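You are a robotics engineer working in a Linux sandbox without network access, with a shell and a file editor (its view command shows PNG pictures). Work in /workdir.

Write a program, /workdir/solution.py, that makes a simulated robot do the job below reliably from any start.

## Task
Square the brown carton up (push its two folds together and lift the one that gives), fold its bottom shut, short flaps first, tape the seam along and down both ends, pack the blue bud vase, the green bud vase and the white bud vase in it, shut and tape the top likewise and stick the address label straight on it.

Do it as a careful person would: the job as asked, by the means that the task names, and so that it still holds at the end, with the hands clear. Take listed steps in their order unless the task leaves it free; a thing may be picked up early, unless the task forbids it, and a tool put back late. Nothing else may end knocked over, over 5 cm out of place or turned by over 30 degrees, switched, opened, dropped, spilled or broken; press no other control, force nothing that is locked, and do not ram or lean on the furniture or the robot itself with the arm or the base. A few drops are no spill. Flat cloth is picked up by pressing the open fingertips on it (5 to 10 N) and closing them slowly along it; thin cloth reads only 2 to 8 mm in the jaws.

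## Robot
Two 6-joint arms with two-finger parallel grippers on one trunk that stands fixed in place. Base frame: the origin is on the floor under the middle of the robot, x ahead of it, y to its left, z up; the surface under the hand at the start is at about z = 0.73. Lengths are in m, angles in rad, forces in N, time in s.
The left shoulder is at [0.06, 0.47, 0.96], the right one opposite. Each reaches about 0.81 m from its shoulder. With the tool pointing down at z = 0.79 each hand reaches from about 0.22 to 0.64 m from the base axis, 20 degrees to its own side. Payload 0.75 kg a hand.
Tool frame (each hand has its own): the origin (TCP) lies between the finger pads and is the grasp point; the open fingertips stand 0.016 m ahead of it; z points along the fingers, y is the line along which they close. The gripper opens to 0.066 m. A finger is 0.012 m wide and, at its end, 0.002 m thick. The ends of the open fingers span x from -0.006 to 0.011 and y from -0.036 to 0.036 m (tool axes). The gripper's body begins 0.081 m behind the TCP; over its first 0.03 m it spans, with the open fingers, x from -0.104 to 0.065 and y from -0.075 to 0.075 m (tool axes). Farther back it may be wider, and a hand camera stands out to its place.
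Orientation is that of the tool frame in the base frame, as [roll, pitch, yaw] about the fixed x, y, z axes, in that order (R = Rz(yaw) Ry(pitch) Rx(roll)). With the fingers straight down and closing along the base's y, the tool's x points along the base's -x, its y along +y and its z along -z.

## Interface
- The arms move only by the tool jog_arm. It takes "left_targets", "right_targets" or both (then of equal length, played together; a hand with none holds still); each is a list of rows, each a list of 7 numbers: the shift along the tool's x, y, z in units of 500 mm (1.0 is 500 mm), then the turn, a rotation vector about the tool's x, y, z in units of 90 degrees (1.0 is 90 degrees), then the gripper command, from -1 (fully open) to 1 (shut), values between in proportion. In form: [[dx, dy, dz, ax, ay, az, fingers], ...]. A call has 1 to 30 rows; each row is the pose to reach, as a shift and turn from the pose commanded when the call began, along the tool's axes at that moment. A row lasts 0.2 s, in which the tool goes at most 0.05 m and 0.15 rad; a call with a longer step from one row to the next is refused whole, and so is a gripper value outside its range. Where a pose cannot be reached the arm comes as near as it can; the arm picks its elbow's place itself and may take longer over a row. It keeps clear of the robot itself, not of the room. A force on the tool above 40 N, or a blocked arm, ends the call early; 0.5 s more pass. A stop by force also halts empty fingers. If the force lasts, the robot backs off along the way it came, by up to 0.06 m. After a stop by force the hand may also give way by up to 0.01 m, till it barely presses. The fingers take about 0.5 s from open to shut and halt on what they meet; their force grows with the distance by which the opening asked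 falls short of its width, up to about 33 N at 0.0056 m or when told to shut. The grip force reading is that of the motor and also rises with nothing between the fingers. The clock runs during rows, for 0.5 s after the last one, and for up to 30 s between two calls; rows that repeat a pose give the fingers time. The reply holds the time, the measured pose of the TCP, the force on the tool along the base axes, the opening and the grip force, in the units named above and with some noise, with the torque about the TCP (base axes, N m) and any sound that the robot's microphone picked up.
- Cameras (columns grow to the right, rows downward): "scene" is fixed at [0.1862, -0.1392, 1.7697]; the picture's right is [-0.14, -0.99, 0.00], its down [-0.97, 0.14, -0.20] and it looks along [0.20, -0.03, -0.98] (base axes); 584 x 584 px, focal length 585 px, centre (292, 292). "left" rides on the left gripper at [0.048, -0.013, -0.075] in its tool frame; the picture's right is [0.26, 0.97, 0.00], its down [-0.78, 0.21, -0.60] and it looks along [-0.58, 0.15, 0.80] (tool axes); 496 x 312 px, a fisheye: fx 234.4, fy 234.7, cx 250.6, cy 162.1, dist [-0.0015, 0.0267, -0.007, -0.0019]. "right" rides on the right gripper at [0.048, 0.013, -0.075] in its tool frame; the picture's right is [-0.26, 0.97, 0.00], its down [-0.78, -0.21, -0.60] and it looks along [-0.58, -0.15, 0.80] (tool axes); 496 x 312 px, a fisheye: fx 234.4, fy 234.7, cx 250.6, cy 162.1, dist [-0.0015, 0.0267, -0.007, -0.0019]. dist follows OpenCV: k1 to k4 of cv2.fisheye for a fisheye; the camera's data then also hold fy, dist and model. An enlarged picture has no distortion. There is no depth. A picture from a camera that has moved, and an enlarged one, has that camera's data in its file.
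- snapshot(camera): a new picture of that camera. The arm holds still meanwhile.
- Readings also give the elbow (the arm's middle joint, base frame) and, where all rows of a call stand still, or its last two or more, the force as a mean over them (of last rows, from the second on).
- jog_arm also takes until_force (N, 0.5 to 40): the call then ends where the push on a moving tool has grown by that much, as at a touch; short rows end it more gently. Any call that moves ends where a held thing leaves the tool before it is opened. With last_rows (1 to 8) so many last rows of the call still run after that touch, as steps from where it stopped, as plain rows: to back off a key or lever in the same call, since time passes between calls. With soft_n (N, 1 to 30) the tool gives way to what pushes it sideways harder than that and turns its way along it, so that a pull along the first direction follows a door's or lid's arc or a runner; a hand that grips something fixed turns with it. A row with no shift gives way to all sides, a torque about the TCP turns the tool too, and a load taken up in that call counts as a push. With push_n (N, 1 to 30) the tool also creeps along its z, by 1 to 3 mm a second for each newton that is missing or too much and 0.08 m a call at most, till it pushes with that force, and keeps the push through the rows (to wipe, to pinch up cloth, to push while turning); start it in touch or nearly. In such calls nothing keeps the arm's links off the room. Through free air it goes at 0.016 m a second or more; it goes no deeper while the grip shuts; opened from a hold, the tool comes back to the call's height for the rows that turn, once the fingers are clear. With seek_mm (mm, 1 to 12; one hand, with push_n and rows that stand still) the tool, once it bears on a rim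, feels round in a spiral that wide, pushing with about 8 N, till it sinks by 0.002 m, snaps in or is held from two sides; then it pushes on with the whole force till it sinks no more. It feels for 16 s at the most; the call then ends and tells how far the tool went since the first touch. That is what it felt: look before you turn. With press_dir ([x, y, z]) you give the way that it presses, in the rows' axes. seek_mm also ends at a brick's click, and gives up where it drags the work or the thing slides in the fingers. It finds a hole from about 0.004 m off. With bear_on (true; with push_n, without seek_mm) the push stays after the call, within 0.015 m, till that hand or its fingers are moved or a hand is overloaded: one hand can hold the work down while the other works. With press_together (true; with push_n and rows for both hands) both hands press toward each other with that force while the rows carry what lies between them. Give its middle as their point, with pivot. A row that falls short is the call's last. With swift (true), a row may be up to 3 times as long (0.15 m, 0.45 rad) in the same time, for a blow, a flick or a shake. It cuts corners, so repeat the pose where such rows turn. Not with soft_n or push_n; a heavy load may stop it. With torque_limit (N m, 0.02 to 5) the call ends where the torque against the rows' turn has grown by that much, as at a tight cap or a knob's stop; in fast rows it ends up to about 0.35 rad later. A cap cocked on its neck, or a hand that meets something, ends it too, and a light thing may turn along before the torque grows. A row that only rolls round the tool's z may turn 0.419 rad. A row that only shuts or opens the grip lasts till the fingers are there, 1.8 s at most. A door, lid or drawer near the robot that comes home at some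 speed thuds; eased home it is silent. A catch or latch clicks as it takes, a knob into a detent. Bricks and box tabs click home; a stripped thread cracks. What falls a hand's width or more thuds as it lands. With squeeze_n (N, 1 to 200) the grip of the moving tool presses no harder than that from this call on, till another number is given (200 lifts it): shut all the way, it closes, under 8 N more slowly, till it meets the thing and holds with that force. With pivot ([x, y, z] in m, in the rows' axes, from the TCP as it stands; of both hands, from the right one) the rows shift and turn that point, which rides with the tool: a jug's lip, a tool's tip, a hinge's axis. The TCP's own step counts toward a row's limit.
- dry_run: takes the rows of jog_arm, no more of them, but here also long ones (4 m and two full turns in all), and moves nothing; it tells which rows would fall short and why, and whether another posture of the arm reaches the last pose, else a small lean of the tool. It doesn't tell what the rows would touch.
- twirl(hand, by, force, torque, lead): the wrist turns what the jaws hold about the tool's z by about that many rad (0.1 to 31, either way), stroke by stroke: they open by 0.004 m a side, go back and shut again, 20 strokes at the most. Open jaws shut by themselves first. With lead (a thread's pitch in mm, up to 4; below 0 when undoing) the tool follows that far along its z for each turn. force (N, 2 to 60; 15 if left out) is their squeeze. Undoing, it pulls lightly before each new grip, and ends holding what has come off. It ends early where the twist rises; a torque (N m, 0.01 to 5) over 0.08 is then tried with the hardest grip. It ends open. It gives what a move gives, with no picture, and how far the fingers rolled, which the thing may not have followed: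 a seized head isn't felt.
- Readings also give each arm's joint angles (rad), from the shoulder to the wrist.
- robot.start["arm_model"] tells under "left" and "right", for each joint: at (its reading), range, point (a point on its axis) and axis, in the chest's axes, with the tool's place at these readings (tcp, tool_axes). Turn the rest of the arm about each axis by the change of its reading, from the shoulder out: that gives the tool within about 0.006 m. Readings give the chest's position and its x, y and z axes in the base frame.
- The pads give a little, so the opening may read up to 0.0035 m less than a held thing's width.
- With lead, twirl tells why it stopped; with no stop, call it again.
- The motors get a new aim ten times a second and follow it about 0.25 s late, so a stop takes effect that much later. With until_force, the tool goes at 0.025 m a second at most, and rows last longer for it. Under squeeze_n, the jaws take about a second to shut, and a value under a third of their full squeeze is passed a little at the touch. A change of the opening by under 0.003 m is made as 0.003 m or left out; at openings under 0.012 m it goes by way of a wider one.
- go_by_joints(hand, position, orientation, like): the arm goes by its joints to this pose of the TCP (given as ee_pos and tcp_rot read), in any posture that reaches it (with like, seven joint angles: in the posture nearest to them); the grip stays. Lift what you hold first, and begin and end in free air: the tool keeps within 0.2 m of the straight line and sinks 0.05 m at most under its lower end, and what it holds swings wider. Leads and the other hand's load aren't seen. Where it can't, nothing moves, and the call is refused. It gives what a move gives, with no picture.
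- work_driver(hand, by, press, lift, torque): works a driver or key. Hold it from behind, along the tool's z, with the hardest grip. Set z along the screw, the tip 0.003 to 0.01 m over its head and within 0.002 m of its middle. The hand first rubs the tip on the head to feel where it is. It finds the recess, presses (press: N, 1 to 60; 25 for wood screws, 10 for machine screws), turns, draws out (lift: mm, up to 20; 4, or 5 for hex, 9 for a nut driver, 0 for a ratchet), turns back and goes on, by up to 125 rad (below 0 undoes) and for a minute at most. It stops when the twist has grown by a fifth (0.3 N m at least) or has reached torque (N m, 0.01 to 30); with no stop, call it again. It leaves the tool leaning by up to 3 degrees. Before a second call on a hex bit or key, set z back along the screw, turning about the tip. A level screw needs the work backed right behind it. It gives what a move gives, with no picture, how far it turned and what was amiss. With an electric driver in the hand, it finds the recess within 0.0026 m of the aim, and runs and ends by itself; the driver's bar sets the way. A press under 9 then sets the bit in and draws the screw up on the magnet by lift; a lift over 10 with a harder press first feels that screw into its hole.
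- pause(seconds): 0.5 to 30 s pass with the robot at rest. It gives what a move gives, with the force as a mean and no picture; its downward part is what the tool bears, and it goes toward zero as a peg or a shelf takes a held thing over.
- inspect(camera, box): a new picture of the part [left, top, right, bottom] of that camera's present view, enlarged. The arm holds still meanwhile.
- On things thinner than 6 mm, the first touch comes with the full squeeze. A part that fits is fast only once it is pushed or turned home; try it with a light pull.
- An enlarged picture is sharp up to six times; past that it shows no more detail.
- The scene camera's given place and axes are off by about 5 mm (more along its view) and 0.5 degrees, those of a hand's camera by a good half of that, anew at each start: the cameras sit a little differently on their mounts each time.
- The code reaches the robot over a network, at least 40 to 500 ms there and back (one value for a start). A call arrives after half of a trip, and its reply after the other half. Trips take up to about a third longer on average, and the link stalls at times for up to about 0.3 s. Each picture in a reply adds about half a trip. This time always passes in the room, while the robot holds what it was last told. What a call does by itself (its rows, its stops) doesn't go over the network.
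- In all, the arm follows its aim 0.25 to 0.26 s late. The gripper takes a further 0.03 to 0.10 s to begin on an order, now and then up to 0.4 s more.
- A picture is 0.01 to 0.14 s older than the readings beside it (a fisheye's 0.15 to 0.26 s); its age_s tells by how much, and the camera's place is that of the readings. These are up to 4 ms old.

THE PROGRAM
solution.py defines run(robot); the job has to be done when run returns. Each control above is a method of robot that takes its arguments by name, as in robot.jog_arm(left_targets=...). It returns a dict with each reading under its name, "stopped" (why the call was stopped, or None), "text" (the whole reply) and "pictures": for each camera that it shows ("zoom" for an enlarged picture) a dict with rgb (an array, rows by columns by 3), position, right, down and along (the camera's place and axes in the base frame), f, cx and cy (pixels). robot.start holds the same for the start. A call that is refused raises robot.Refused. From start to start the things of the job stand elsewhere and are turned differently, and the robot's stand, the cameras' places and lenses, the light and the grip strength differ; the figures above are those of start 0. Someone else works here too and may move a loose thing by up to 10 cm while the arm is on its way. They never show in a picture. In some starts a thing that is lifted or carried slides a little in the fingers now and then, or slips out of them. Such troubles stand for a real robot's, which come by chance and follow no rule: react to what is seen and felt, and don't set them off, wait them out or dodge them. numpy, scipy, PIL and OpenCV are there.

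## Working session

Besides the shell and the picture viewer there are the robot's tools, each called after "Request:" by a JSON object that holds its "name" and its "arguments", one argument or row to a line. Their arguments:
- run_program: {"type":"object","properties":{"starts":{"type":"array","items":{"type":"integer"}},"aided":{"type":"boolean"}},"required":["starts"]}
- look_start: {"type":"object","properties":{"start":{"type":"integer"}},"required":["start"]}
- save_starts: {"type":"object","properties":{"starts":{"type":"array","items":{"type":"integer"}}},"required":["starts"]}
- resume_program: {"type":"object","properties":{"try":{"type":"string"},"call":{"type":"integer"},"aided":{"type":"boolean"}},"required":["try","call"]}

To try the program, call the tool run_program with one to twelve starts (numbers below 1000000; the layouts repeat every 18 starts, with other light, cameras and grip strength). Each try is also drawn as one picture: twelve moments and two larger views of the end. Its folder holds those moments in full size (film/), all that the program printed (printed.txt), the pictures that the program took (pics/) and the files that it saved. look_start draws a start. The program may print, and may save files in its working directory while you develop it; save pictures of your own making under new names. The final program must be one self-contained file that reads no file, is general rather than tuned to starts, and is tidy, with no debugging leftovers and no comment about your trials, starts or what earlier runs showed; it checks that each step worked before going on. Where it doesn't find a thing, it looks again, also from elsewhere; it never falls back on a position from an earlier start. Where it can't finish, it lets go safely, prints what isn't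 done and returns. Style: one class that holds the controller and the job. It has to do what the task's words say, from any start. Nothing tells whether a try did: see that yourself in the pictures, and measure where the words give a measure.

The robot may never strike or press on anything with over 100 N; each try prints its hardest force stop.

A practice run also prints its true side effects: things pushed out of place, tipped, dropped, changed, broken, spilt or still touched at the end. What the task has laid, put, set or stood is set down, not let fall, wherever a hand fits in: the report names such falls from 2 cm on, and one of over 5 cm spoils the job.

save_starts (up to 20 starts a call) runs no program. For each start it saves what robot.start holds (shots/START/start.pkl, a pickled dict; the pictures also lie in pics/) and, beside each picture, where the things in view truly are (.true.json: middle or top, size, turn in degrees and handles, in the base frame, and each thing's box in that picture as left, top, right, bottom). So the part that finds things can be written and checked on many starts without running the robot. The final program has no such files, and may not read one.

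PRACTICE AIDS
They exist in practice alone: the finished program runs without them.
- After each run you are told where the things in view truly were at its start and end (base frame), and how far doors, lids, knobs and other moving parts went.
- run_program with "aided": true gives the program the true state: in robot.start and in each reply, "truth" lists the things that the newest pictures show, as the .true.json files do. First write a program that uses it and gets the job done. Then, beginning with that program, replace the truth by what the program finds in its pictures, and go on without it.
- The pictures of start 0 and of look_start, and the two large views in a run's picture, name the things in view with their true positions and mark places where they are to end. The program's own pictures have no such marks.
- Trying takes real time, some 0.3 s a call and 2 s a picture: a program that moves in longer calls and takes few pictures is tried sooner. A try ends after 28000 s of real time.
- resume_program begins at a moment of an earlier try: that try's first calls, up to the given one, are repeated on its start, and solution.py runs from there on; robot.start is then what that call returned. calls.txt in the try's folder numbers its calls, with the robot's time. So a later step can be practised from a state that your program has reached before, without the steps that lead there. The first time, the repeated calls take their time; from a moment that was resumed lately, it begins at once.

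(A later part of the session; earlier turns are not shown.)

```bash
cd /workdir/src; cat 6_control.py 7_find.py
```

```text
# ---------------------------------------------------------------- controller and job

class Trouble(Exception):
    """A step did not go as planned."""


# What an arm was last told: the joint readings aimed at, the way each joint last ran, the push and the pose sent for it.
Order = namedtuple('Order', 'aim sense push sent')
COLOURS = ('blue', 'green', 'white')
BOARD_SLIDE = 0.04
NO_PUSH = np.zeros(3)
# What a hand holds: its name, mass, centre of weight and outer points, and the hand's pose in that thing's frame.
Load = namedtuple('Load', 'name mass centre points grasp')
NO_LOAD = Load(None, 0.0, np.zeros(3), np.zeros((0, 3)), np.eye(4))


class Packer:
    def __init__(self, robot):
        self.robot = robot
        self.q, self.opening, self.heard = {}, {}, []
        self.read(robot.start)
        self.errors = np.zeros(len(ERROR_SPREAD))
        self.order = {side: Order(q, np.zeros(6), NO_PUSH, forward(side, q)) for side, q in self.q.items()}
        self.leads = {side: np.zeros((2, 6)) for side in SIDES}
        self.grip = {side: WIDE for side in SIDES}
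        self.load = {side: NO_LOAD for side in SIDES}
        self.whites = {camera: [] for camera in ERRORS}
        self.scene = None
        self.blocks = {'robot': BODY, 'easel': [EASEL], 'unknown': [(pose([0.42, -0.2, TABLE]), np.array([0.2, 0.6, 0.1]))]}
        self.sightings, self.places, self.vases = [], [], {}
        self.tube = self.box = self.board = self.board_home = self.label = self.gun = self.edge = self.site = None
        self.lifted = self.upright = False
        self.begun = set()

    # ------------------------------------------------------------ moving

    def read(self, reply):
        for side in SIDES:
            self.q[side] = np.delete(np.array(reply[side + '_joint angles'], float), 2)
            self.opening[side] = reply[side + '_opening']
        self.heard += re.findall(r'heard:.*', reply['text'])
        return reply

    def offsets(self, side):
        return self.errors[ERRORS[side]][:6]

    def at(self, side):
        return forward(side, self.q[side] + self.offsets(side))

    def goal(self, side):
        return forward(side, self.order[side].aim + self.offsets(side))

    def next_order(self, side, last, aim, push):
        """The order that brings the soft joints to an aim, against their friction, the weights and a push."""
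        sense = np.clip(last.sense + (aim - last.aim) / 0.002, -1, 1)
        sag, bend = (give(side, aim, force, self.load[side][1:3]) for force in (NO_PUSH, push))
        friction = sense * (JOINT_FRICTION + LOAD_FRICTION * np.abs(sag))
        lead = (self.leads[side][0] * (1 - sense) + self.leads[side][1] * (1 + sense)) / 2
        return Order(aim, sense, push, forward(side, np.clip(aim + bend + friction + lead, JOINT_LOW + 0.01, JOINT_HIGH - 0.01)))

    def learn(self, side, run):
        """Corrects the leads of the joints that have just run through free air."""
        miss = np.clip(self.order[side].aim - self.q[side], -0.008, 0.008)
        self.leads[side] += 0.6 * miss * np.array([run < -0.005, run > 0.005])

    def send_by_joints(self, side, order):
        reply = self.read(self.robot.go_by_joints(
            hand=side, position=order.sent[:3, 3].tolist(), like=np.insert(order.aim, 2, 0).tolist(),
            orientation=Rotation.from_matrix(order.sent[:3, :3]).as_euler('xyz').tolist()))
        self.order[side] = order
        return reply

    def play(self, orders, grips=(), **options):
        """Plays equally long lists of orders as rows. After a stop both arms take up their orders again, once."""
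        done, stops, count = 0, 0, len(next(iter(orders.values())))
        before = dict(self.grip)
        self.grip.update(grips)
        openings = {side: np.linspace(before[side], self.grip[side], count + 1)[1:] for side in orders}
        while done < count:
            rows = {}
            for side in orders:
                steps = [inverse(self.order[side].sent) @ order.sent for order in orders[side][done:done + 30]]
                rows[side + '_targets'] = [[*(D[:3, 3] / 0.5).tolist(), *(rotation_vector(D[:3, :3]) / (90 * DEG)).tolist(),
                                            1 - 2 * float(opening) / WIDE] for D, opening in zip(steps, openings[side][done:])]
            reply = self.read(self.robot.jog_arm(**rows, **options))
            short = re.search(r'out of reach.*?row (\d+)', reply['text'])
            row = short or re.search(r'in row (\d+)', reply['text'])
            played = max(int(row.group(1)) - 3 if row else 0, 0) if short or reply['stopped'] else 30
            done = min(done + played, count)
            if played:
                self.order.update({side: orders[side][done - 1] for side in orders})
            if short or reply['stopped']:
                stops += 1
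                for side in SIDES:
                    self.send_by_joints(side, self.order[side])
            if short:
                self.blocks['robot'] = [(T, half + 0.006) for T, half in self.blocks['robot']]
                raise Trouble('an arm fell short of a pose')
            if stops > 1:
                raise Trouble('an arm was stopped: ' + str(reply['stopped']))

    def glide(self, step=0.03, grips=(), free=False, **paths):
        """Moves the hands in step along straight lines through poses, each alone or paired with a force to push with."""
        paths = {side: path if isinstance(path, list) else [path] for side, path in paths.items()}
        poses, pushes = {side: [self.goal(side)] for side in paths}, {side: [self.order[side].push] for side in paths}
        for k in range(max(map(len, paths.values()))):
            ends = {side: split(path[min(k, len(path) - 1)]) for side, path in paths.items()}
            count = 1 + int(max(max(*np.divide(apart(poses[side][-1], T), (step, 0.1)), norm(push - pushes[side][-1]) / 5)
                                for side, (T, push) in ends.items()))
            for side, (T, push) in ends.items():
                poses[side] += between(poses[side][-1], T, count)
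                pushes[side] += list(np.linspace(pushes[side][-1], push, count + 1)[1:])
        orders = {}
        for side in paths:
            qs = follow(side, self.order[side].aim + self.offsets(side), poses[side][1:])
            if qs is None or np.any(qs - self.offsets(side) < JOINT_LOW - 0.1) or np.any(qs - self.offsets(side) > JOINT_HIGH + 0.1):
                raise Trouble(f'the {side} arm cannot reach a pose')
            orders[side] = [self.order[side]]
            for q, push in zip(qs, pushes[side][1:]):
                orders[side].append(self.next_order(side, orders[side][-1], q - self.offsets(side), push))
        self.play(self.in_short_rows(orders), grips)
        for side in paths if free else ():
            self.learn(side, orders[side][-1].aim - orders[side][max(-4, -len(orders[side]))].aim)

    @staticmethod
    def in_short_rows(orders):
        """The orders after the first, with more between them wherever a row would be too long."""
        rows = {side: [] for side in orders}
        for k in range(1, len(next(iter(orders.values())))):
            steps = [(*apart(way[k - 1].sent, way[k].sent), np.abs(way[k].aim - way[k - 1].aim).max()) for way in orders.values()]
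            count = 1 + int(np.divide(steps, (0.048, 0.145, 0.16)).max())
            for side, way in orders.items():
                rows[side] += [way[k]._replace(sent=T) for T in between(way[k - 1].sent, way[k].sent, count)]
        return rows

    def settle(self, step=0.03, grips=(), **paths):
        """Glides through free air and learns from where the joints come to rest."""
        self.glide(step, grips, True, **paths)

    def fingers(self, side, opening, squeeze=200):
        self.grip[side] = opening
        self.play({side: [self.order[side]] * 2}, squeeze_n=squeeze)

    def hold(self, side, name, mass, centre, points, grasp):
        """Notes that a hand holds a thing, whose centre of weight and outer points are given in its own frame."""
        self.load[side] = Load(name, mass, apply(inverse(grasp), centre), apply(inverse(grasp), points), grasp)
        self.blocks.pop(name, None)

    def let_go(self, side, opening):
        self.load[side] = NO_LOAD
        self.glide(**{side: self.goal(side)})
        self.fingers(side, opening)

    def wait(self, seconds):
        self.read(self.robot.pause(seconds=seconds))

    def obstacles(self, without=()):
        return [block for name, blocks in self.blocks.items() if name not in without for block in blocks]

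    def clearances(self, side, qs):
        """Distance of an arm from each obstacle and from the other arm (rows), for postures (columns)."""
        points = np.vstack([hand_points(side, self.grip[side]), self.load[side].points])
        both = [qs if each == side else self.order[each].aim[None] + self.offsets(each) for each in SIDES]
        return np.vstack([room(side, qs, self.obstacles() + [TABLE_BLOCK], points), arm_gap(*both) + 0.01])

    def route(self, side, start, end):
        """Postures to pass on the way to the end, so that the arm comes no nearer to anything than it must."""
        needed = np.minimum(self.clearances(side, np.array([start, end])).min(axis=1), 0.025)

        def slack(stations):
            qs = np.vstack([np.linspace(a, b, 3 + int(np.abs(b - a).max() / 0.06)) for a, b in zip([start] + stations, stations)])
            return (self.clearances(side, qs).min(axis=1) - needed).min()

        def lifted(q, angle):
            return [np.maximum(q - angle * np.eye(6)[1], JOINT_LOW + 0.1)] if angle else []

        lifts = sorted(itertools.product((0, 0.15, 0.35, 0.6), repeat=2), key=sum)
        best = (-np.inf, None)
        for middle, (first, last) in itertools.product(([], [PARK[side]]), lifts):
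            stations = lifted(start, first) + middle + lifted(end, last) + [end]
            best = max(best, (slack(stations), stations), key=lambda pair: pair[0])
            if best[0] > -0.002:
                break
        if best[0] < -0.015:
            raise Trouble(f'the {side} arm finds no free way')
        return best[1]

    def swing(self, side, q, halvings=4):
        """Goes straight by the joints to a posture, in shorter stretches where it is far or the robot refuses."""
        last, reply = self.order[side], None
        if np.abs(q - last.aim).max() < 2.6:
            with suppress(self.robot.Refused):
                reply = self.send_by_joints(side, self.next_order(side, last, q - self.offsets(side), NO_PUSH))
        if reply is None:
            if not halvings:
                raise Trouble(f'the {side} arm cannot change its posture')
            for stop in ((last.aim + self.offsets(side) + q) / 2, q):
                self.swing(side, stop, halvings - 1)
            return
        if reply['stopped']:
            for each in SIDES:
                self.send_by_joints(each, last if each == side else self.order[each])
            raise Trouble(f'the {side} arm was stopped on its way')
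        self.learn(side, self.order[side].aim - last.aim)

    def ferry(self, side, q):
        """Glides gently to a posture along the way that the joints take."""
        start = self.order[side].aim + self.offsets(side)
        self.settle(0.04, **{side: list(forward(side, np.linspace(start, q, 2 + int(np.abs(q - start).max() / 0.09))[1:]))})
        if np.abs(self.q[side] + self.offsets(side) - q).max() > 0.3:
            self.swing(side, q)

    def travel(self, side, q, opening=None):
        if opening is not None and opening != self.grip[side]:
            self.fingers(side, opening)
        for station in self.route(side, self.order[side].aim + self.offsets(side), q):
            (self.ferry if self.load[side].name else self.swing)(side, station)

    def reach(self, side, poses, opening=None):
        """Travels to the first of some poses, in the posture that suits all of them."""
        qs = easiest(side, filled(poses))
        if qs is None or ease(qs) < -0.12:
            raise Trouble(f'the {side} arm cannot reach the work')
        self.travel(side, qs[0], opening)

    def park(self, *sides):
        for side in sides or SIDES:
            self.travel(side, PARK[side] + self.offsets(side))

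    # ------------------------------------------------------------ looking

    def developed(self, picture, camera):
        """A picture as a view, with its camera as it was given."""
        view = dict(picture, camera=camera, q=self.q.get(camera))
        view.update({name: np.array(picture[name], float) for name in ('position', 'right', 'down', 'along')})
        whites = self.whites[camera]
        white = table_colour(view) if len(whites) < (1 if camera == 'scene' else 5) else None
        whites += [] if white is None else [white]
        view['maps'] = tint_maps(view['rgb'], np.median(whites, axis=0) if whites else np.ones(3))
        return view

    def snapshot(self, camera):
        if camera != 'scene':
            self.wait(0.5)
        return self.developed(self.robot.snapshot(camera=camera)['pictures'][camera], camera)

    def zoom(self, centre, half):
        """The scene camera's enlarged view of so much round a point."""
        size = np.array(self.scene['rgb'].shape[1::-1])
        span = min(half * self.scene['f'] / norm(centre - self.scene['position']), size.min() / 2)
        middle = np.clip(project(self.scene, np.asarray(centre)), span, size - span)
        box = [int(v) for v in (*(middle - span), *(middle + span))]
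        return self.developed(self.robot.inspect(camera='scene', box=box)['pictures']['zoom'], 'scene')

    def true(self, *views):
        return [corrected(view, self.errors) for view in views]

    def tour(self, side, target, distance, count, pitches=(40, 55, 70, 85), facing=Z):
        """Yields a hand's views of a point, from the nearest good posture on through postures far from each other."""
        qs = viewpoints(side, np.asarray(target), distance, pitches)
        if len(qs):
            sights = unit(apply(forward(side, qs), MOUNT[side][None])[:, 0] - target)
            qs = qs[(self.clearances(side, qs).min(axis=0) > 0.035) & (sights @ facing > 0.4)]
        weights = np.array([2, 2, 2, 1, 1.5, 0.6])
        gaps = norm((qs - self.q[side]) * weights) if len(qs) else []
        for k in range(min(count, len(qs))):
            q = qs[np.argmax(gaps) if k else np.argmin(gaps)]
            gaps = np.minimum(gaps if k else np.inf, norm((qs - q) * weights))
            self.travel(side, q, None if self.load[side].name else WIDE)
            yield self.snapshot(side)

    # ------------------------------------------------------------ finding things

    def find_flat(self, guess=(0.42, -0.22, -np.pi / 2), reach=0.28):
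        """Place of the flat carton, and the scene view that shows it."""
        self.scene = self.snapshot('scene')
        place, score = seek(self.true(self.scene), 'brown', flat_shape, guess, reach, np.arange(-90, 90, 4) * DEG, 0.006)
        view = self.zoom([*place[:2], TABLE], 0.24)
        place, share, _ = refine(self.true(view), 'brown', flat_shape, place, [0.02, 0.02, 0.1])
        if score < 0.2 or share < 0.4:
            raise Trouble('the flat carton was not found')
        return place, view

    def measure_flat(self, count):
        """Finds the flat carton and calibrates the arms and cameras on it."""
        self.park()
        place, view = self.find_flat()
        for _ in range(3):
            views, first = [view], place
            for side in SIDES:
                views += self.tour(side, [*place[:2], TABLE], 0.34, count)
                self.park(side)
            place, view = self.find_flat(first, 0.14)
            if norm(place[:2] - first[:2]) < 0.003 and abs(place[2] - first[2]) < DEG:
                break
        else:
            raise Trouble('the flat carton does not keep still')
        for _ in range(2):
            traced = [(view, len(self.places), trace_flat(*self.true(view), place)) for view in views]
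            sightings = self.sightings + [sighting for sighting in traced if sighting[2] is not None]
            self.errors, places = calibrate(sightings, self.places + [place], self.errors)
            place = places[-1]
        self.sightings, self.places = sightings, places
        if min(sum(view['camera'] == side for view, _, _ in sightings) for side in SIDES) < 3:
            raise Trouble('the hands did not see enough of the flat carton')
        self.note_tube([*place, FLAT_SKEW])

    def search(self, what, side, centre, distance, fit):
        """Looks at a region with the scene camera and with a hand from one place after another, till the fit succeeds."""
        views = [self.zoom(centre, 0.25)]
        for view in self.tour(side, centre, distance, 5, (60, 72, 85)):
            views.append(view)
            found = fit(self.true(*views))
            if found is not None:
                return found
        raise Trouble(what + ' was not found')

    def ground(self, points):
        """Height of what a vase would stand on at these points."""
        over_board = block_distance(board_blocks(self.board)[0], points * [1, 1, 0] + BOARD_TOP * Z) < 0.001
        return np.where(over_board, BOARD_TOP, TABLE)

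    def note_vase(self, colour, foot):
        self.vases[colour], self.blocks[colour] = foot, vase_blocks(foot)

    def find_vases(self, colours):
        """Finds the board and the vases that are still to be packed."""
        def fit(views):
            board, score = seek(views, 'wood', board_shape, [0.38, 0.08, 0], 0.22, np.arange(0, 180, 5) * DEG)
            self.board, share, _ = refine(views, 'wood', board_shape, board, [0.02, 0.02, 0.1])
            feet = [seek_vase(views, colour, np.array([*board[:2], BOARD_TOP]), 0.2, self.ground) for colour in colours]
            return feet if score > 0.2 and share > 0.4 and all(foot is not None for foot in feet) else None

        guess = (0.38, 0.08) if self.board is None else self.board[:2]
        for colour, foot in zip(colours, self.search('a vase', 'left', [*guess, BOARD_TOP], 0.32, fit)):
            self.note_vase(colour, foot)
        self.blocks['board'] = board_blocks(self.board)

    def find_label(self):
        def fit(views):
            feeder, _ = seek(views, 'navy', feeder_shape, [0.55, 0.05, 0], 0.25, np.arange(-45, 45, 6) * DEG, 0.005)
            label, score = seek(views, 'paper', label_shape, feeder * [1, 1, 0], 0.045, np.arange(-60, 61, 4) * DEG, 0.003)
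            label, share, _ = refine(views, 'paper', label_shape, label, [0.02, 0.02, 0.1], (0.006, 0.003))
            return label if score > 0.18 and share > 0.4 else None

        guess = (0.53, 0.06) if self.label is None else self.label[:2]
        self.label = self.search('the label', 'left', [*guess, LABEL_Z], 0.28, fit)
        self.blocks['feeder'] = feeder_blocks(self.label)

    def find_gun(self):
        def fit(views):
            gun, score = seek(views, 'red', gun_shape, [0.56, -0.62, 0], 0.22, np.arange(-60, 61, 4) * DEG)
            gun, share, hits = refine(views, 'red', gun_shape, gun, [0.02, 0.02, 0.1])
            return gun if score > 0.2 and share > 0.4 and hits > 40 else None

        self.gun = self.search('the tape gun', 'right', [0.42, -0.58, GUN_Z], 0.36, fit)
        self.blocks['gun'] = gun_blocks(self.gun)

    def note_carton(self, solids, place):
        self.blocks['carton'] = carton_blocks(solids, level(*place[:2], TABLE, place[2]))

    def note_tube(self, tube):
        self.tube = np.array(tube)
        self.note_carton(tube_shape(self.tube, self.upright), self.tube)

    def find_tube(self):
        """Measures the opened carton as it lies, from the scene camera and the right hand."""
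        guess, shape = self.tube, partial(tube_shape, shut=self.upright)
        self.park('left')
        views = [*self.tour('right', [*guess[:2], 0.79], 0.36, 2, (35, 50))]
        self.park('right')
        views.append(self.zoom([*guess[:2], 0.8], 0.3))
        fits = []
        for skew in np.array([90] if self.upright else [90, 65, 40, 20, 5]) * DEG:
            start, _ = seek(self.true(views[-1]), 'brown', shape, skewed(guess, skew), 0.12, np.arange(-40, 41, 4) * DEG, 0.005)
            fits.append(refine(self.true(*views), 'brown', shape, start, [0.02, 0.02, 0.1, 0.3], (0.02, 0.012, 0.006, 0.003)))
            if fits[-1][1] > 0.7:
                break
        tube, share, _ = max(fits, key=lambda fit: fit[1])
        self.note('tube', tube[:2], tube[2:] / DEG, share)  # dev
        if share < 0.4:
            raise Trouble('the lying carton was not found')
        self.note_tube(tube)

    def measure_tube(self):
        """Measures the lying carton, however far it has been opened."""
        if self.lifted:
            self.find_tube()
            self.lifted = self.tube[3] > 5 * DEG
        if not self.lifted:
            self.measure_flat(3)

    def lies_still(self):
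        view = self.true(self.zoom([*self.tube[:2], TABLE], 0.24))
        now, share, _ = refine(view, 'brown', lambda p: tube_shape([*p, self.tube[3]], False), self.tube[:3], [0.02, 0.02, 0.1],
                               (0.02, 0.01, 0.004))
        return share > 0.5 and norm(now[:2] - self.tube[:2]) < 0.005 and abs(now[2] - self.tube[2]) < 2 * DEG

    def note_box(self, place, short, long):
        """Notes where the carton is expected to stand, square, with its short and long flaps at these angles."""
        self.box = np.array([*place[:3], np.pi / 2, *np.array([short, long, short, long]) * DEG])
        self.note_carton(box_shape(self.box, self.upright), self.box)

    def fit_box(self, views, guess, reaches=(0.015, 0.008, 0.004, 0.003)):
        spread = [0.02, 0.02, 0.1, 0.05] + [0.15] * 4
        return refine(views, 'brown', lambda p: box_shape(p, self.upright), guess, spread, reaches)[:2]

    def find_box(self):
        """Measures the standing carton near where it is expected, from the scene camera and both hands."""
        self.park()
        centre = standing(self.box, self.upright)[:3, 3] + 0.03 * Z
        views = [self.zoom(centre, 0.25)]
        guess, _ = seek(self.true(*views), 'brown', lambda p: box_shape(p, self.upright), self.box, 0.12, np.arange(-40, 41, 4) * DEG)
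        self.note_carton(box_shape(guess, self.upright), guess)
        for side in SIDES:
            views += self.tour(side, standing(guess, self.upright)[:3, 3], 0.36, 1, (40, 50, 60))
            self.park(side)
        box, share = self.fit_box(self.true(*views), guess)
        self.note('box', box[:2], box[2:] / DEG, share)  # dev
        if share < 0.5:
            raise Trouble('the standing carton was not found')
        self.box = box
        self.note_carton(box_shape(box, self.upright), box)

    def follow_box(self, angles=None):
        """Checks with the scene camera that the carton has shifted little, and gives its frame as it stands now."""
        self.box[4:] = self.box[4:] if angles is None else np.array(angles) * DEG
        view = self.true(self.zoom(standing(self.box, self.upright)[:3, 3], 0.22))
        now, share = self.fit_box(view, self.box, (0.015, 0.008, 0.004))
        self.note('still', (now - self.box)[:2] * 1000, (now - self.box)[2:] / DEG, share)  # dev
        if share < 0.45 or norm(now[:2] - self.box[:2]) > 0.018 or abs(now[2] - self.box[2]) > 8 * DEG:
            raise Trouble('the carton has been moved')
        self.box[:3] = now[:3]
        return standing(self.box, self.upright)
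```

```bash
cd /workdir/src; cat 8_stages.py
```

```text
    # ------------------------------------------------------------ squaring the carton

    def survey(self):
        self.measure_flat(6)
        self.find_vases(COLOURS)
        self.find_label()
        self.park('left')
        self.find_gun()
        self.blocks.pop('unknown', None)
        self.board_home = self.board[:2]
        self.edge = min(np.vstack(flat_shape(self.tube[:3]) + board_shape(self.board))[:, 0].min(), 0.295)

    def make_room(self):
        """Where the vases crowd the carton, slides their board a little to the left; never out of its place."""
        flat = skewed(self.tube, FLAT_SKEW)[:3]
        sides = [(toward(self.board[2] + k * np.pi / 2), BOARD_HALF[k % 2]) for k in range(4)]
        way, half = max(sides, key=lambda side: side[0][1])
        slide = BOARD_SLIDE - norm(self.board[:2] - self.board_home)
        stand = self.obstacles(('carton', 'board', *COLOURS))
        slid = [(shifted(T, way * slide), size) for name in ('board', *COLOURS) for T, size in self.blocks[name]]
        margin = plan_squaring(flat, self.obstacles(['carton']))[1]
        if slide < 0.005 or margin > 0.018 or spare(board_shape(self.board)[0] + way * slide, stand) < 0.005:
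            return
        if plan_squaring(flat, stand + slid)[1] < margin + 0.002:
            return

        def pusher(travel, height):
            return tip_at([*self.board[:2], TABLE + height] + way * (travel - half), tool(bearing(way), 58), -0.001)

        self.reach('right', [pusher(-0.02, 0.08), pusher(slide, 0)], WIDE)
        self.settle(0.015, right=pusher(-0.015, 0.03))
        self.settle(0.01, right=pusher(-0.012, 0.009))
        self.glide(0.005, right=pusher(slide - 0.002, 0.009))
        self.glide(0.01, right=[pusher(slide - 0.012, 0.012), pusher(-0.005, 0.1)])
        self.park('right')
        self.find_vases(COLOURS)
        self.note('slid', slide, self.board[:2] - self.board_home)  # dev
        self.park('left')

    def drag_flat(self):
        """Slides the flat carton to where both hands have room to square it."""
        for tries in range(6):
            flat, blocks = skewed(self.tube, FLAT_SKEW)[:3], self.obstacles(['carton'])
            site, margin = plan_squaring(flat, blocks)
            self.note('margin', min(squaring_margins(flat, flat, blocks)), margin)  # dev
            if min(squaring_margins(flat, flat, blocks)) > min(margin - 0.003 - 0.0015 * tries, 0.015):
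                return
            top = 2 * HALF_W * np.sin(self.tube[3])
            self.reach('right', [dragging(flat, top + 0.065), dragging(flat, 0), dragging(site, 0)], WIDE)
            self.settle(0.015, right=dragging(flat, top + 0.03))
            if self.lies_still():
                self.settle(0.01, right=dragging(flat, top + 0.015))
                self.glide(0.004, right=[dragging(flat, 0.0095), (dragging(flat, 0.0095), -6 * Z)])
                self.glide(0.009, right=dragging_way(flat, site))
                self.glide(0.01, right=[dragging(site, 0.0095), dragging(site, top + 0.06)])
                self.note_tube(skewed(site, self.tube[3]))
            self.measure_tube()
            self.note('dragged', flat * [1000, 1000, 1 / DEG], site * [1000, 1000, 1 / DEG], (self.tube[:3] - site) * [1000, 1000, 1 / DEG])  # dev
        raise Trouble('the flat carton could not be brought within reach')

    def open_carton(self):
        """Pushes the two folds together, lifts the right one and bends the carton past square, since it springs back."""
        G, skew, blocks = floor_frame(self.tube), min(self.tube[3] / DEG, 86), self.obstacles(['carton'])
        roll = max((-90, 90), key=lambda each: leeway('left', backstop_way(G, each), 0, blocks))
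        left, right = G, G

        def hands(stop, lift):
            return dict(left=left @ backstop(roll, *stop), right=right @ lifter(*lift))

        def arc(*span):
            angles = np.maximum(np.linspace(*span), skew)
            return dict(left=carry(left, [holding(roll, a) for a in angles]),
                        right=carry(right, [(raising(a), raising_push(a)) for a in angles]))

        def tips():
            return tip_of(self.at('left'), 0.002), tip_of(self.at('right'), 0.002, -WIDE / 2)

        self.reach('left', backstop_way(G, roll), 0)
        self.reach('right', [G @ T for T in [lifter(0.242, 0.1)] + OPENING_POSES], WIDE)
        self.settle(0.015, **hands((-0.112, 0.04), (0.242, 0.04)))
        if not self.lies_still():
            raise Trouble('the flat carton has been moved')
        self.settle(0.015, **hands((-0.112, 0.015), (0.242, 0.015)))
        self.glide(0.005, **hands((-0.112, -0.004), (0.242, -0.004)))
        left, right = (level(*G[:2, 3], tip[2], self.tube[2]) for tip in tips())
        u, _, height = tip_of(raising(skew), 0.002, -WIDE / 2)
        self.settle(0.01, **hands((-0.115, 0.03), (u + 0.027, height + 0.02)))
        self.settle(0.005, **hands((-0.113, 0.015), (u + 0.022, height + 0.01)))
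        self.settle(0.004, **hands((-0.109, 0.0035), (u + 0.012, height + 0.001)))
        self.glide(0.004, **hands((-0.1015, 0.002), (u, height)))
        self.note('touch', apply(inverse(left), tips()[0]), apply(inverse(right), tips()[1]))  # dev
        self.lifted = True
        self.glide(0.004, **arc(2, 2, 1))
        self.glide(0.006, **arc(4, 36, 9))
        self.note('36', apply(inverse(left), tips()[0]), apply(inverse(right), tips()[1]), norm(np.subtract(*tips())))  # dev
        if skew < 30 and abs(norm(np.subtract(*tips())) - 0.315) > 0.009:
            self.glide(0.006, **arc(32, 2, 6))
            self.glide(0.01, **hands((-0.112, 0.004), (0.242, 0.01)))
            raise Trouble('the fold did not give')
        self.glide(0.01, **arc(42, 90, 11))
        self.note_tube(skewed(self.tube, np.pi / 2))
        self.glide(right=carry(right, [(T, raising_push(90)) for T in (raising(90, 87), bending(90))]))
        self.glide(0.02, left=[left @ backstop(roll, *spot) for spot in ((-0.113, 0.035, 46), (-0.13, 0.11, 50), (-0.26, 0.17))])
        self.glide(0.01, right=carry(right, [(bending(a), raising_push(a)) for a in range(95, 136, 5)]))
        self.wait(25)
        self.glide(0.01, right=[(right @ bending(a), -Z * (a - 85) / 6) for a in range(130, 89, -5)] + [right @ bending(90, 0.05)])

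    def stand_carton(self, site):
        """Takes the lying carton by the upper flap on the robot's side and stands it on its other end."""
        ways = [standing_way(self.tube, standing(site, self.upright), roll) for roll in (-90, 90)]
        way = max(ways, key=lambda each: leeway('right', filled(each), 0, BODY))
        self.reach('right', way, WIDE)
        self.settle(right=way[1])
        self.glide(0.012, right=way[2:4])
        self.fingers('right', 0)
        self.note('pinch', self.opening['right'], [leeway('right', filled(each), 0, BODY) for each in ways])  # dev
        self.glide(0.02, right=way[4:7])
        self.fingers('right', 0.033)
        self.glide(right=way[7])
        self.note_box(site, 0, 0)

    # ------------------------------------------------------------ shutting the flaps

    def bring(self, waypoints, opening=0):
        """Brings both hands to the start of their ways in the carton's frame, coming from above. Gives that frame."""
        frame = standing(self.box, self.upright)
        for side, way in waypoints.items():
            self.reach(side, carry(frame, [above(way[0], 0.06)] + way), opening)
        self.settle(0.02, **{side: carry(frame, [above(way[0], 0.03)]) for side, way in waypoints.items()})
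        frame = self.follow_box()
        self.settle(0.01, **{side: carry(frame, [split(way[0])[0]]) for side, way in waypoints.items()})
        return frame

    def both(self, frame, step, waypoint, *spans):
        """Glides both hands through a waypoint function's values for each of the arguments in spans."""
        self.glide(step, **{side: carry(frame, [waypoint(side, *np.atleast_1d(each)) for each in spans]) for side in SIDES})

    def lift_off(self, *sides, height=0.07):
        self.glide(**{side: shifted(self.goal(side), height * Z) for side in sides or SIDES})

    def spread_flaps(self):
        """Bends the long flaps outward, since the short ones cannot pass them where they lean in."""
        leans = {'left': self.box[4 + BACK] / DEG, 'right': self.box[4 + FRONT] / DEG}
        frame = self.bring({side: [spreading(side, leans[side] + 18), spreading(side, -28)] for side in SIDES}, STRADDLE)
        self.glide(0.006, **{side: carry(frame, [spreading(side, leans[side])]) for side in SIDES})
        self.both(frame, 0.006, spreading, -14, -28)
        self.rep('spread')  # dev
        self.wait(6)
        self.both(frame, 0.008, spreading, -14, 9)
        self.lift_off()
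        self.note_box(self.box, 0, -7)

    def tuck(self, frame, flap):
        """Bends a short flap far down with one finger; the other one, outside the wall, keeps the carton from sliding."""
        self.glide(grips={'right': 0.052}, right=carry(frame, [tucking(flap, 0.07, -0.055, 0, 0.052)]))
        self.settle(0.01, right=carry(frame, [tucking(flap, 0.067, -0.035, 0, 0.052)]))
        self.glide(0.006, right=carry(frame, [tucking(flap, 0.066, 0, 3, 0.052), tucking(flap, 0.066, 0.008, 5, 0.052)]))
        self.glide(0.005, {'right': 0.04}, right=carry(frame, [tucking(flap, 0.066, 0.033, 7, 0.04)]))
        self.rep('tuck')  # dev
        self.wait(20)
        self.glide(0.006, {'right': 0.06}, right=carry(frame, [tucking(flap, 0.054, 0.012, 2, 0.06)]))
        self.glide(0.015, right=carry(frame, [tucking(flap, 0.054, -0.055, 0, 0.06)]))

    def fold_short_flaps(self):
        """Folds both short flaps in together, then bends each far down, so that it springs back only to level."""
        frame = self.bring({side: WORK_POSES[side][side == 'left'] for side in SIDES})
        self.both(frame, 0.008, folding_short, *np.linspace(0, 103, 12))
        self.rep('short')  # dev
        self.wait(4)
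        self.glide(0.01, right=carry(frame, [folding_short('right', a)[0] for a in (85, 70, 55, 40)]))
        self.tuck(frame, FAR)
        self.glide(0.01, left=carry(frame, [folding_short('left', a)[0] for a in (85, 70, 55, 40)]))
        self.glide(left=shifted(self.goal('left'), frame[:3, :3] @ [0.1, -0.03, 0.05]))
        self.tuck(self.follow_box([70, self.box[4 + FRONT] / DEG, 86, self.box[4 + BACK] / DEG]), NEAR)
        self.lift_off('right')
        self.note_box(self.box, 88, -5)

    def fold_long_flaps(self):
        """Folds both long flaps in together and leaves the left hand holding them down."""
        start = min(self.box[4 + FRONT], self.box[4 + BACK], 0) / DEG
        frame = self.bring({side: [folding_long(side, start, 0.015), folding_long(side, 90)] for side in SIDES})
        self.both(frame, 0.008, folding_long, *np.linspace(start, 90, 11))
        self.rep('long')  # dev
        self.wait(6)
        self.glide(left=carry(frame, [holding_down(0, 0, 8), holding_down(0, -10, 8)]))
        self.glide(0.004, {'left': TWO_TIPS}, left=carry(frame, [holding_down(TWO_TIPS, -10, 8)]))
        self.glide(left=carry(frame, [holding_down(TWO_TIPS, 0, 10)]))
        self.rep('two')  # dev
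        self.glide(left=carry(frame, [holding_down(TWO_TIPS, 0, 18)]), right=carry(frame, [folding_long('right', 90)[0]]))
        self.glide(right=shifted(self.goal('right'), frame[:3, :3] @ [0, 0.05, 0.07]))
        self.rep('held')  # dev
        self.note_box(self.box, 90, 90)

    # ------------------------------------------------------------ taping

    def hold_gun(self, grasp):
        self.hold('right', 'gun', 0.4, [-0.11, 0.04, 0], GUN_POINTS, grasp)

    @property
    def grasp(self):
        return self.load['right'].grasp

    def gun_way(self, place, grasp):
        """Postures from above the lying gun down to its handle. The hand may come a little askew, for its wrist's sake."""
        ways = []
        for skew in np.array([0, 4, -4, 8, -8]) * DEG:
            T = level(*place[:2], GUN_Z, place[2]) @ grasp
            T[:3, :3] = spin(2, skew) @ T[:3, :3]
            qs = easiest('right', [raised(T, height) for height in (0.12, 0.08, 0.04, 0)])
            ways += [] if qs is None else [(min(ease(qs), 0.1) - 0.2 * abs(skew), qs)]
        if not ways:
            raise Trouble('the tape gun is out of reach')
        return max(ways, key=lambda way: way[0])[1]

    def take_gun(self):
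        for _ in range(3):
            self.find_gun()
            qs = self.gun_way(self.gun, GUN_GRASP)
            self.travel('right', qs[0], GUN_OPENING)
            self.note('gun q', qs[0], qs[-1], ease(qs))  # dev
            self.settle(0.02, right=forward('right', qs[2]))
            gun, share, hits = refine(self.true(self.snapshot('right')), 'red', gun_shape, self.gun, [0.005, 0.005, 0.03], (0.008, 0.004))
            self.note('gun near', (gun - self.gun) * [1000, 1000, 1 / DEG], share, hits)  # dev
            if share > 0.5 and hits > 8:
                break
            self.glide(right=forward('right', qs[0]))
        else:
            raise Trouble('the tape gun does not keep still')
        self.settle(0.01, right=forward('right', qs[3]))
        self.fingers('right', 0)
        self.note('handle', self.opening['right'])  # dev
        self.hold_gun(GUN_GRASP)
        self.glide(0.012, right=forward('right', qs[0]))
        self.measure_grasp()

    def put_gun(self):
        """Lays the gun back. Where it has tipped in the fingers, its nose lands first and the table tips it back."""
        qs = self.gun_way(self.gun, pose(self.grasp[:3, 3], GUN_GRASP[:3, :3]))
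        high, near, _, down = forward('right', qs)
        self.travel('right', qs[0])
        self.settle(0.02, right=near)
        self.glide(0.005, right=[down, (down, -3 * Z)])
        self.rep('laid')  # dev
        self.let_go('right', GUN_OPENING)
        self.glide(right=high)
        self.blocks['gun'] = gun_blocks(self.gun)

    def measure_grasp(self):
        """Finds with the hand's camera how the gun sits in the fingers."""
        view, hand, within = self.true(self.snapshot('right')), self.at('right'), inverse(self.grasp)
        slip, share, _ = refine(view, 'red', lambda p: placed(hand @ twist(p) @ within, GUN_RED), np.zeros(6),
                                [0.01, 0.002, 0.01, 0.02, 0.2, 0.02], (0.02, 0.012, 0.006, 0.003))
        self.note('slip', slip[:3] * 1000, slip[3:] / DEG, share)  # dev
        if self.opening['right'] < 0.008:
            self.let_go('right', GUN_OPENING)
            raise Trouble('the tape gun has slipped out of the fingers')
        if share < 0.5 or not 0.017 < self.opening['right'] < 0.028:
            raise Trouble('the tape gun is not in the fingers as it should be')
        self.hold_gun(self.grasp @ inverse(twist(slip)))

    def run_gun(self, step, *spots):
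        """Leads the roller through spots: x, height and the handle's angle, then the push along the seam and down."""
        frame, self.heard = standing(self.box, self.upright), []
        waypoints = [(gun_at(*spot[:3]) @ self.grasp, np.array([spot[3], 0, -spot[4]]) if spot[3:] else NO_PUSH) for spot in spots]
        self.glide(step, right=carry(frame, waypoints))
        self.note('gun', np.array(spots[-1]), (inverse(frame) @ self.at('right') @ inverse(self.grasp))[:3, 3] - LONG_H * Z, self.heard)  # dev
        return ' '.join(self.heard)

    def start_tape(self):
        """Presses the tape's end on the far wall, till the roll is heard to unwind, and takes the roller over the edge."""
        clear, touch = -ROLLER_OUT - 0.009, -ROLLER_OUT
        self.run_gun(0.02, (clear - 0.015, 0, 108), (clear - 0.005, -0.03, 108))
        for height, force in ((-0.033, 6), (-0.031, 7), (-0.028, 8), (-0.025, 10)):
            if 'rip' in self.run_gun(0.005, (clear, height, 108), (touch, height, 108), (touch, height, 108, force, 3)):
                break
        else:
            raise Trouble('the tape did not stick to the wall')
        self.run_gun(0.005, (clear, height, 108), (clear, -0.008, 108), (touch, -0.008, 108), (touch, -0.008, 108, 6, 3))
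        self.run_gun(0.005, (clear, -0.008, 108))
        self.run_gun(0.008, (clear, ROLLER_UP + 0.011, 100), (-0.09, ROLLER_UP + 0.011, 88), (-0.09, ROLLER_UP + 0.003, 85))

    def roll_tape(self, height, stretch):
        """Rolls lightly along the top and presses at each place, which also tells how high the top is. Gives that height."""
        for x, degrees in stretch:
            for force in (6, 8, 10):
                heard = self.run_gun(0.008, (x, height, degrees, 2, 3), (x, height, degrees, (6 - force) / np.tan(degrees * DEG), force))
                roller = inverse(standing(self.box, self.upright)) @ self.at('right') @ inverse(self.grasp)
                height = np.clip(roller[2, 3] - LONG_H + 0.0005, ROLLER_UP - 0.009, ROLLER_UP + 0.009)
                heard += self.run_gun(0.008, (x, height, degrees, 2, 3))
                if 'snap' in heard:
                    raise Trouble('the tape has torn')
                if 'rip' in heard:
                    break
        return height

    def end_tape(self):
        """Presses the tape on the near wall, from the edge down, and tears it off."""
        clear, touch = ROLLER_OUT + 0.008, ROLLER_OUT
        for spot in ((-0.01, 32), (-0.021, 31), (-0.032, 30)):
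            for force in (8, 10, 12):
                pressed = (touch, *spot, -force, force / 2)
                if 'rip' in self.run_gun(0.006, (clear, *spot), (touch, *spot), pressed, pressed, pressed, (touch, *spot), (clear, *spot)):
                    break
        self.run_gun(0.012, (0.19, 0.0365, 45))

    def tape_is_on(self):
        """Looks at the seam and at both end walls, to see whether the tape stands out from the card all along them."""
        frame = standing(self.box, self.upright)

        def taped(view, spots):
            view = self.true(view)[0]
            middle, *sides = (np.log(colours_at(view, apply(frame, spots + y * Y))) for y in (0.012, -0.04, 0.04))
            return np.mean(np.minimum(*(norm(middle - side) for side in sides)) > 0.1) > 0.85

        self.park()
        found = [taped(self.zoom(frame[:3, 3], 0.16), grid(np.linspace(-0.092, 0.092, 30), [0], [LONG_H]))]
        for side in SIDES:
            leg = grid([-SIGN[side] * (HALF_L + CARD)], [0], LONG_H - np.linspace(0.008, 0.03, 8))
            views = self.tour(side, apply(frame, leg[4]), 0.2, 2, (55, 70, 85, 100), -SIGN[side] * frame[:3, 0])
            views = self.legs(views, frame, side)  # dev
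            found.append(any(taped(view, leg) for view in views))
            self.park(side)
        self.note('tape', found)  # dev
        return all(found)

    def tape_seam(self):
        """Runs the gun up the far wall, along the seam and down the near wall, while the left hand holds the carton."""
        frame = self.follow_box()
        self.reach('right', [frame @ T @ self.grasp for T in TAPE_WAY])
        self.measure_grasp()
        self.start_tape()
        self.measure_grasp()
        height = self.roll_tape(ROLLER_UP - 0.001, [(-0.09, 85), (-0.05, 85), (-0.01, 85)])
        self.measure_grasp()
        self.glide(left=carry(frame, [holding_down(TWO_TIPS, 0, 0, 0.025)]))
        self.glide(0.02, {'left': 0.016}, left=carry(frame, [holding_aside(-0.053, 0.025)]))
        self.glide(0.008, left=carry(frame, [holding_aside(-0.053), holding_aside(-0.053, 0, 12)]))
        self.rep('aside')  # dev
        height = self.roll_tape(height, [(0.022, 82), (0.054, 70), (0.083, 59)])
        self.measure_grasp()
        self.run_gun(0.006, (0.095, height, 55, 2, 3), (0.1, height + 0.008, 50), (ROLLER_OUT + 0.008, height + 0.002, 40))
        self.glide(0.008, left=carry(frame, [holding_aside(*spot) for spot in ((-0.053,), (-0.053, 0.015), (-0.028, 0.015), (-0.028,))]))
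        self.glide(left=carry(frame, [holding_aside(-0.028, 0, 14), holding_aside(-0.028, 0, 14, 2)]))
        self.rep('in')  # dev
        self.end_tape()
        self.rep('ended')  # dev
        self.glide(left=carry(frame, [holding_aside(-0.028), holding_aside(-0.03, 0.02), holding_aside(-0.15, 0.08)]))
        self.glide(right=carry(frame, [gun_at(0.12, 0.06, 70, 0.03) @ self.grasp]))
        self.measure_grasp()

    # ------------------------------------------------------------ moving the standing carton

    def clamp(self, y, z, site):
        """Clamps the carton by its end walls and slides it to a site. Gives its frame there."""
        frame = self.bring({side: [clamping(side, y, z, 0.014), clamping(side, y, z)] for side in SIDES})
        self.both(frame, 0.004, clamping, (y, z), (y, z, 0, CLAMP))
        frames = [standing(place, self.upright) for place in np.linspace(self.box[:3], site, 6)]
        self.glide(0.008, **{side: [carry(each, [clamping(side, y, z, 0, CLAMP)])[0] for each in frames] for side in SIDES})
        self.box[:3] = site
        self.note_carton(box_shape(self.box, self.upright), self.box)
        return frames[-1]

    def shove(self):
        """Brings the carton back to its site where it has strayed from it."""
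        if norm(self.box[:2] - self.site[:2]) > 0.012 or abs(self.box[2] - self.site[2]) > 5 * DEG:
            z = 0.005 if self.upright else -0.022
            self.both(self.clamp(0, z, self.site), 0.012, clamping, (0, z), (0, z, 0.02), (0, z + 0.1, 0.025))
            self.find_box()

    def lay_down(self):
        """Lifts the carton by two spots near its front wall, so that it turns between the fingertips onto its back wall."""
        frame = self.clamp(0.043, -0.005, self.site)
        self.both(frame, 0.005, clamping, (0.03, 0.028, 0, CLAMP), (0.005, 0.044, 0, CLAMP))
        self.wait(1)
        self.both(frame, 0.005, clamping, (-0.005, 0.035, 0, CLAMP), (-0.027, 0, 0, CLAMP))
        self.both(frame, 0.008, clamping, (-0.027, 0), (-0.027, 0, 0.02), (-0.02, 0.08, 0.025))
        self.upright = True
        self.note_tube([*apply(frame, -0.032 * Y)[:2], self.site[2] - np.pi, np.pi / 2])

    # ------------------------------------------------------------ packing

    def look_at_vase(self, side, colour):
        """Measures a vase with the camera of the hand that is about to take it."""
        foot = vase_below(*self.true(self.snapshot(side)), self.vases[colour])
        if foot is None:
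            raise Trouble(f'the {colour} vase has been moved')
        self.note('vase', colour, (foot - self.vases[colour]) * 1000)  # dev
        self.note_vase(colour, foot)

    def take_vase(self, side, colour, heading, pitch):
        def hand(back):
            return vase_frame(self.vases[colour], heading) @ on_neck(pitch, back)

        self.reach(side, [hand(0.06), hand(0)], NECK_OPENING)
        self.look_at_vase(side, colour)
        self.settle(0.012, **{side: hand(0.027)})
        self.look_at_vase(side, colour)
        self.settle(0.006, **{side: [hand(0.018), hand(0)]})
        self.fingers(side, 0, 20)
        self.note('neck', self.opening[side])  # dev
        self.hold(side, colour, 0.1, 0.03 * Z, VASE_POINTS, on_neck(pitch))
        self.glide(0.01, **{side: raised(hand(0), 0.035)})
        self.check_vase(side)

    def check_vase(self, side):
        if not 0.016 < self.opening[side] < 0.026:
            self.let_go(side, NECK_OPENING)
            raise Trouble('a vase is not in the fingers')

    def set_vase_down(self, side, foot):
        colour, grasp = self.load[side].name, self.load[side].grasp
        pitch = -np.arcsin(grasp[2, 2]) / DEG
        down = vase_frame(foot, best_hold(side, foot, (pitch,), self.obstacles())[0][0]) @ grasp
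        self.reach(side, [raised(down, 0.035), down])
        self.check_vase(side)
        self.settle(0.01, **{side: raised(down, 0.012)})
        self.glide(0.004, **{side: raised(down, -0.002)})
        self.let_go(side, NECK_OPENING)
        self.lift_off(side)
        self.note_vase(colour, foot)

    def relay(self, colour, pitches):
        """Has the left hand bring a vase within the right one's reach."""
        foot, blocks = self.vases[colour], self.obstacles([colour])
        (heading, pitch), _ = best_hold('left', foot, (80, 70, 60), blocks)
        spot, margin = plan_relay(foot, pitch, pitches, self.blocks['board'][0], self.edge, blocks)
        self.note('relay', spot, margin)  # dev
        if margin < 0:
            raise Trouble(f'there is no room to hand the {colour} vase on')
        self.take_vase('left', colour, heading, pitch)
        self.set_vase_down('left', spot)
        self.park('left')

    def pack_vase(self, colour):
        slot = SLOTS[COLOURS.index(colour)]
        (heading, pitch), margin = best_hold('right', self.vases[colour], slot[2], self.obstacles([colour]))
        if margin < 0.01:
            self.relay(colour, slot[2])
            (heading, pitch), _ = best_hold('right', self.vases[colour], slot[2], self.obstacles([colour]))
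        self.take_vase('right', colour, heading, pitch)

        def way(skew):
            return [standing(self.box, True) @ T @ on_neck(pitch) for T in packing_way(slot, skew)]

        skew = max((0, -5, 5, -10, 10), key=lambda each: min(ease(easiest('right', way(each))), 0.15) - 0.002 * abs(each))
        self.reach('right', way(skew))
        self.check_vase('right')
        self.follow_box()
        self.settle(0.012, right=way(skew)[1:3])
        self.glide(0.005, right=way(skew)[3:])
        self.rep('down')  # dev
        self.let_go('right', 0.036)
        self.glide(0.01, right=[raised(way(skew)[-1], 0.02), shifted(way(skew)[2], -0.01 * standing(self.box, True)[:3, 0] * np.sign(slot[0][0]))])
        self.lift_off('right', height=0.08)

    # ------------------------------------------------------------ the label

    def label_hold(self):
        """The skew with which the left hand takes the label and the pitch with which it lays it on."""
        def margins(hold):
            yield 0.02 - 0.0001 * sum(hold) + 0.0036
            yield leeway('left', carry(level(*self.label[:2], LABEL_Z, self.label[2]), peeling_way(hold[0])), LABEL_OPENING,
                         self.obstacles(['feeder']) + [TABLE_BLOCK])
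            yield leeway('left', carry(standing(self.box, True) @ LABEL_PLACE, sticking_way(*hold)), 0, self.obstacles(['carton']))

        return best_of(itertools.product((0, 15, 30, 45), (36, 48)), margins)[0]

    def take_label(self, skew):
        way = [level(*self.label[:2], LABEL_Z, self.label[2]) @ T for T in peeling_way(skew)]
        self.reach('left', way, LABEL_OPENING)
        self.settle(0.01, left=way[1])
        self.glide(0.002, {'left': 0}, left=way[2])
        self.fingers('left', 0)
        self.rep('shut')  # dev
        self.glide(0.006, left=way[3:])
        self.hold('left', 'label', 0, 0 * Z, held_label_shape([LABEL_HALF[0], 0, 0, 35 * DEG, 0])[0], on_label(skew, 28, 35))

    def lay_label(self, skew, pitch):
        """Holds the label over its place, corrects by what the cameras see, lays it down and has the right hand press it."""
        place = standing(self.box, True) @ LABEL_PLACE
        self.reach('left', [place @ T for T in sticking_way(skew, pitch)])
        place = aim = self.follow_box() @ LABEL_PLACE
        self.settle(0.01, left=aim @ on_label(skew, pitch, pitch + 7, 0, 0.01))
        end = apply(place, LABEL_HALF * X)
        views = self.true(self.zoom(end, 0.12), *self.tour('right', end, 0.2, 1, (50, 65), unit(place[:3, 0] + Z)))
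        guess = [*end[:2], bearing(place[:3, 0]), (pitch + 7) * DEG, end[2] + 0.01]
        found, share, _ = refine(views, 'paper', held_label_shape, guess, [0.01, 0.01, 0.1, 0.1, 0.003], (0.015, 0.008, 0.004, 0.003))
        self.note('label', (found - guess) * [1000, 1000, 1 / DEG, 1 / DEG, 1000], share)  # dev
        if share < 0.4:
            raise Trouble('the label is not in the fingers')
        aim = level(*end, guess[2]) @ inverse(level(*found[:2], end[2], found[2])) @ aim
        self.reach('right', carry(place, [pressing(0.034, 0, 0.05), pressing(-0.04, 0)]), 0)
        way = [aim @ T for T in sticking_way(skew, pitch)]
        self.settle(0.004, left=raised(way[1], 0.01))
        self.glide(0.004, left=way[1:5])
        self.press(place, [(0.036, 0), (0.01, 0)])
        self.glide(0.01, right=carry(place, [pressing(0.01, 0, 0.006), pressing(0.01, 0), pressing(0.01, 0, 0, 7)]))
        self.let_go('left', 0.008)
        self.glide(0.004, left=way[5])
        self.glide(left=raised(shifted(way[5], -0.04 * way[5][:3, 2]), 0.04))
        self.glide(0.01, right=carry(place, [pressing(0.01, 0), pressing(0.01, 0, 0.03)]))
        self.park('left')
        self.press(place, itertools.product((-0.024, -0.043, 0, 0.022, 0.043), (0, -0.021, 0.021)))
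        self.lift_off('right')

    def press(self, frame, spots):
        for x, y in spots:
            self.glide(0.012, right=carry(frame, [pressing(x, y, 0.012), pressing(x, y), pressing(x, y, 0, 7), pressing(x, y, 0, 7),
                                                  pressing(x, y), pressing(x, y, 0.012)]))
```

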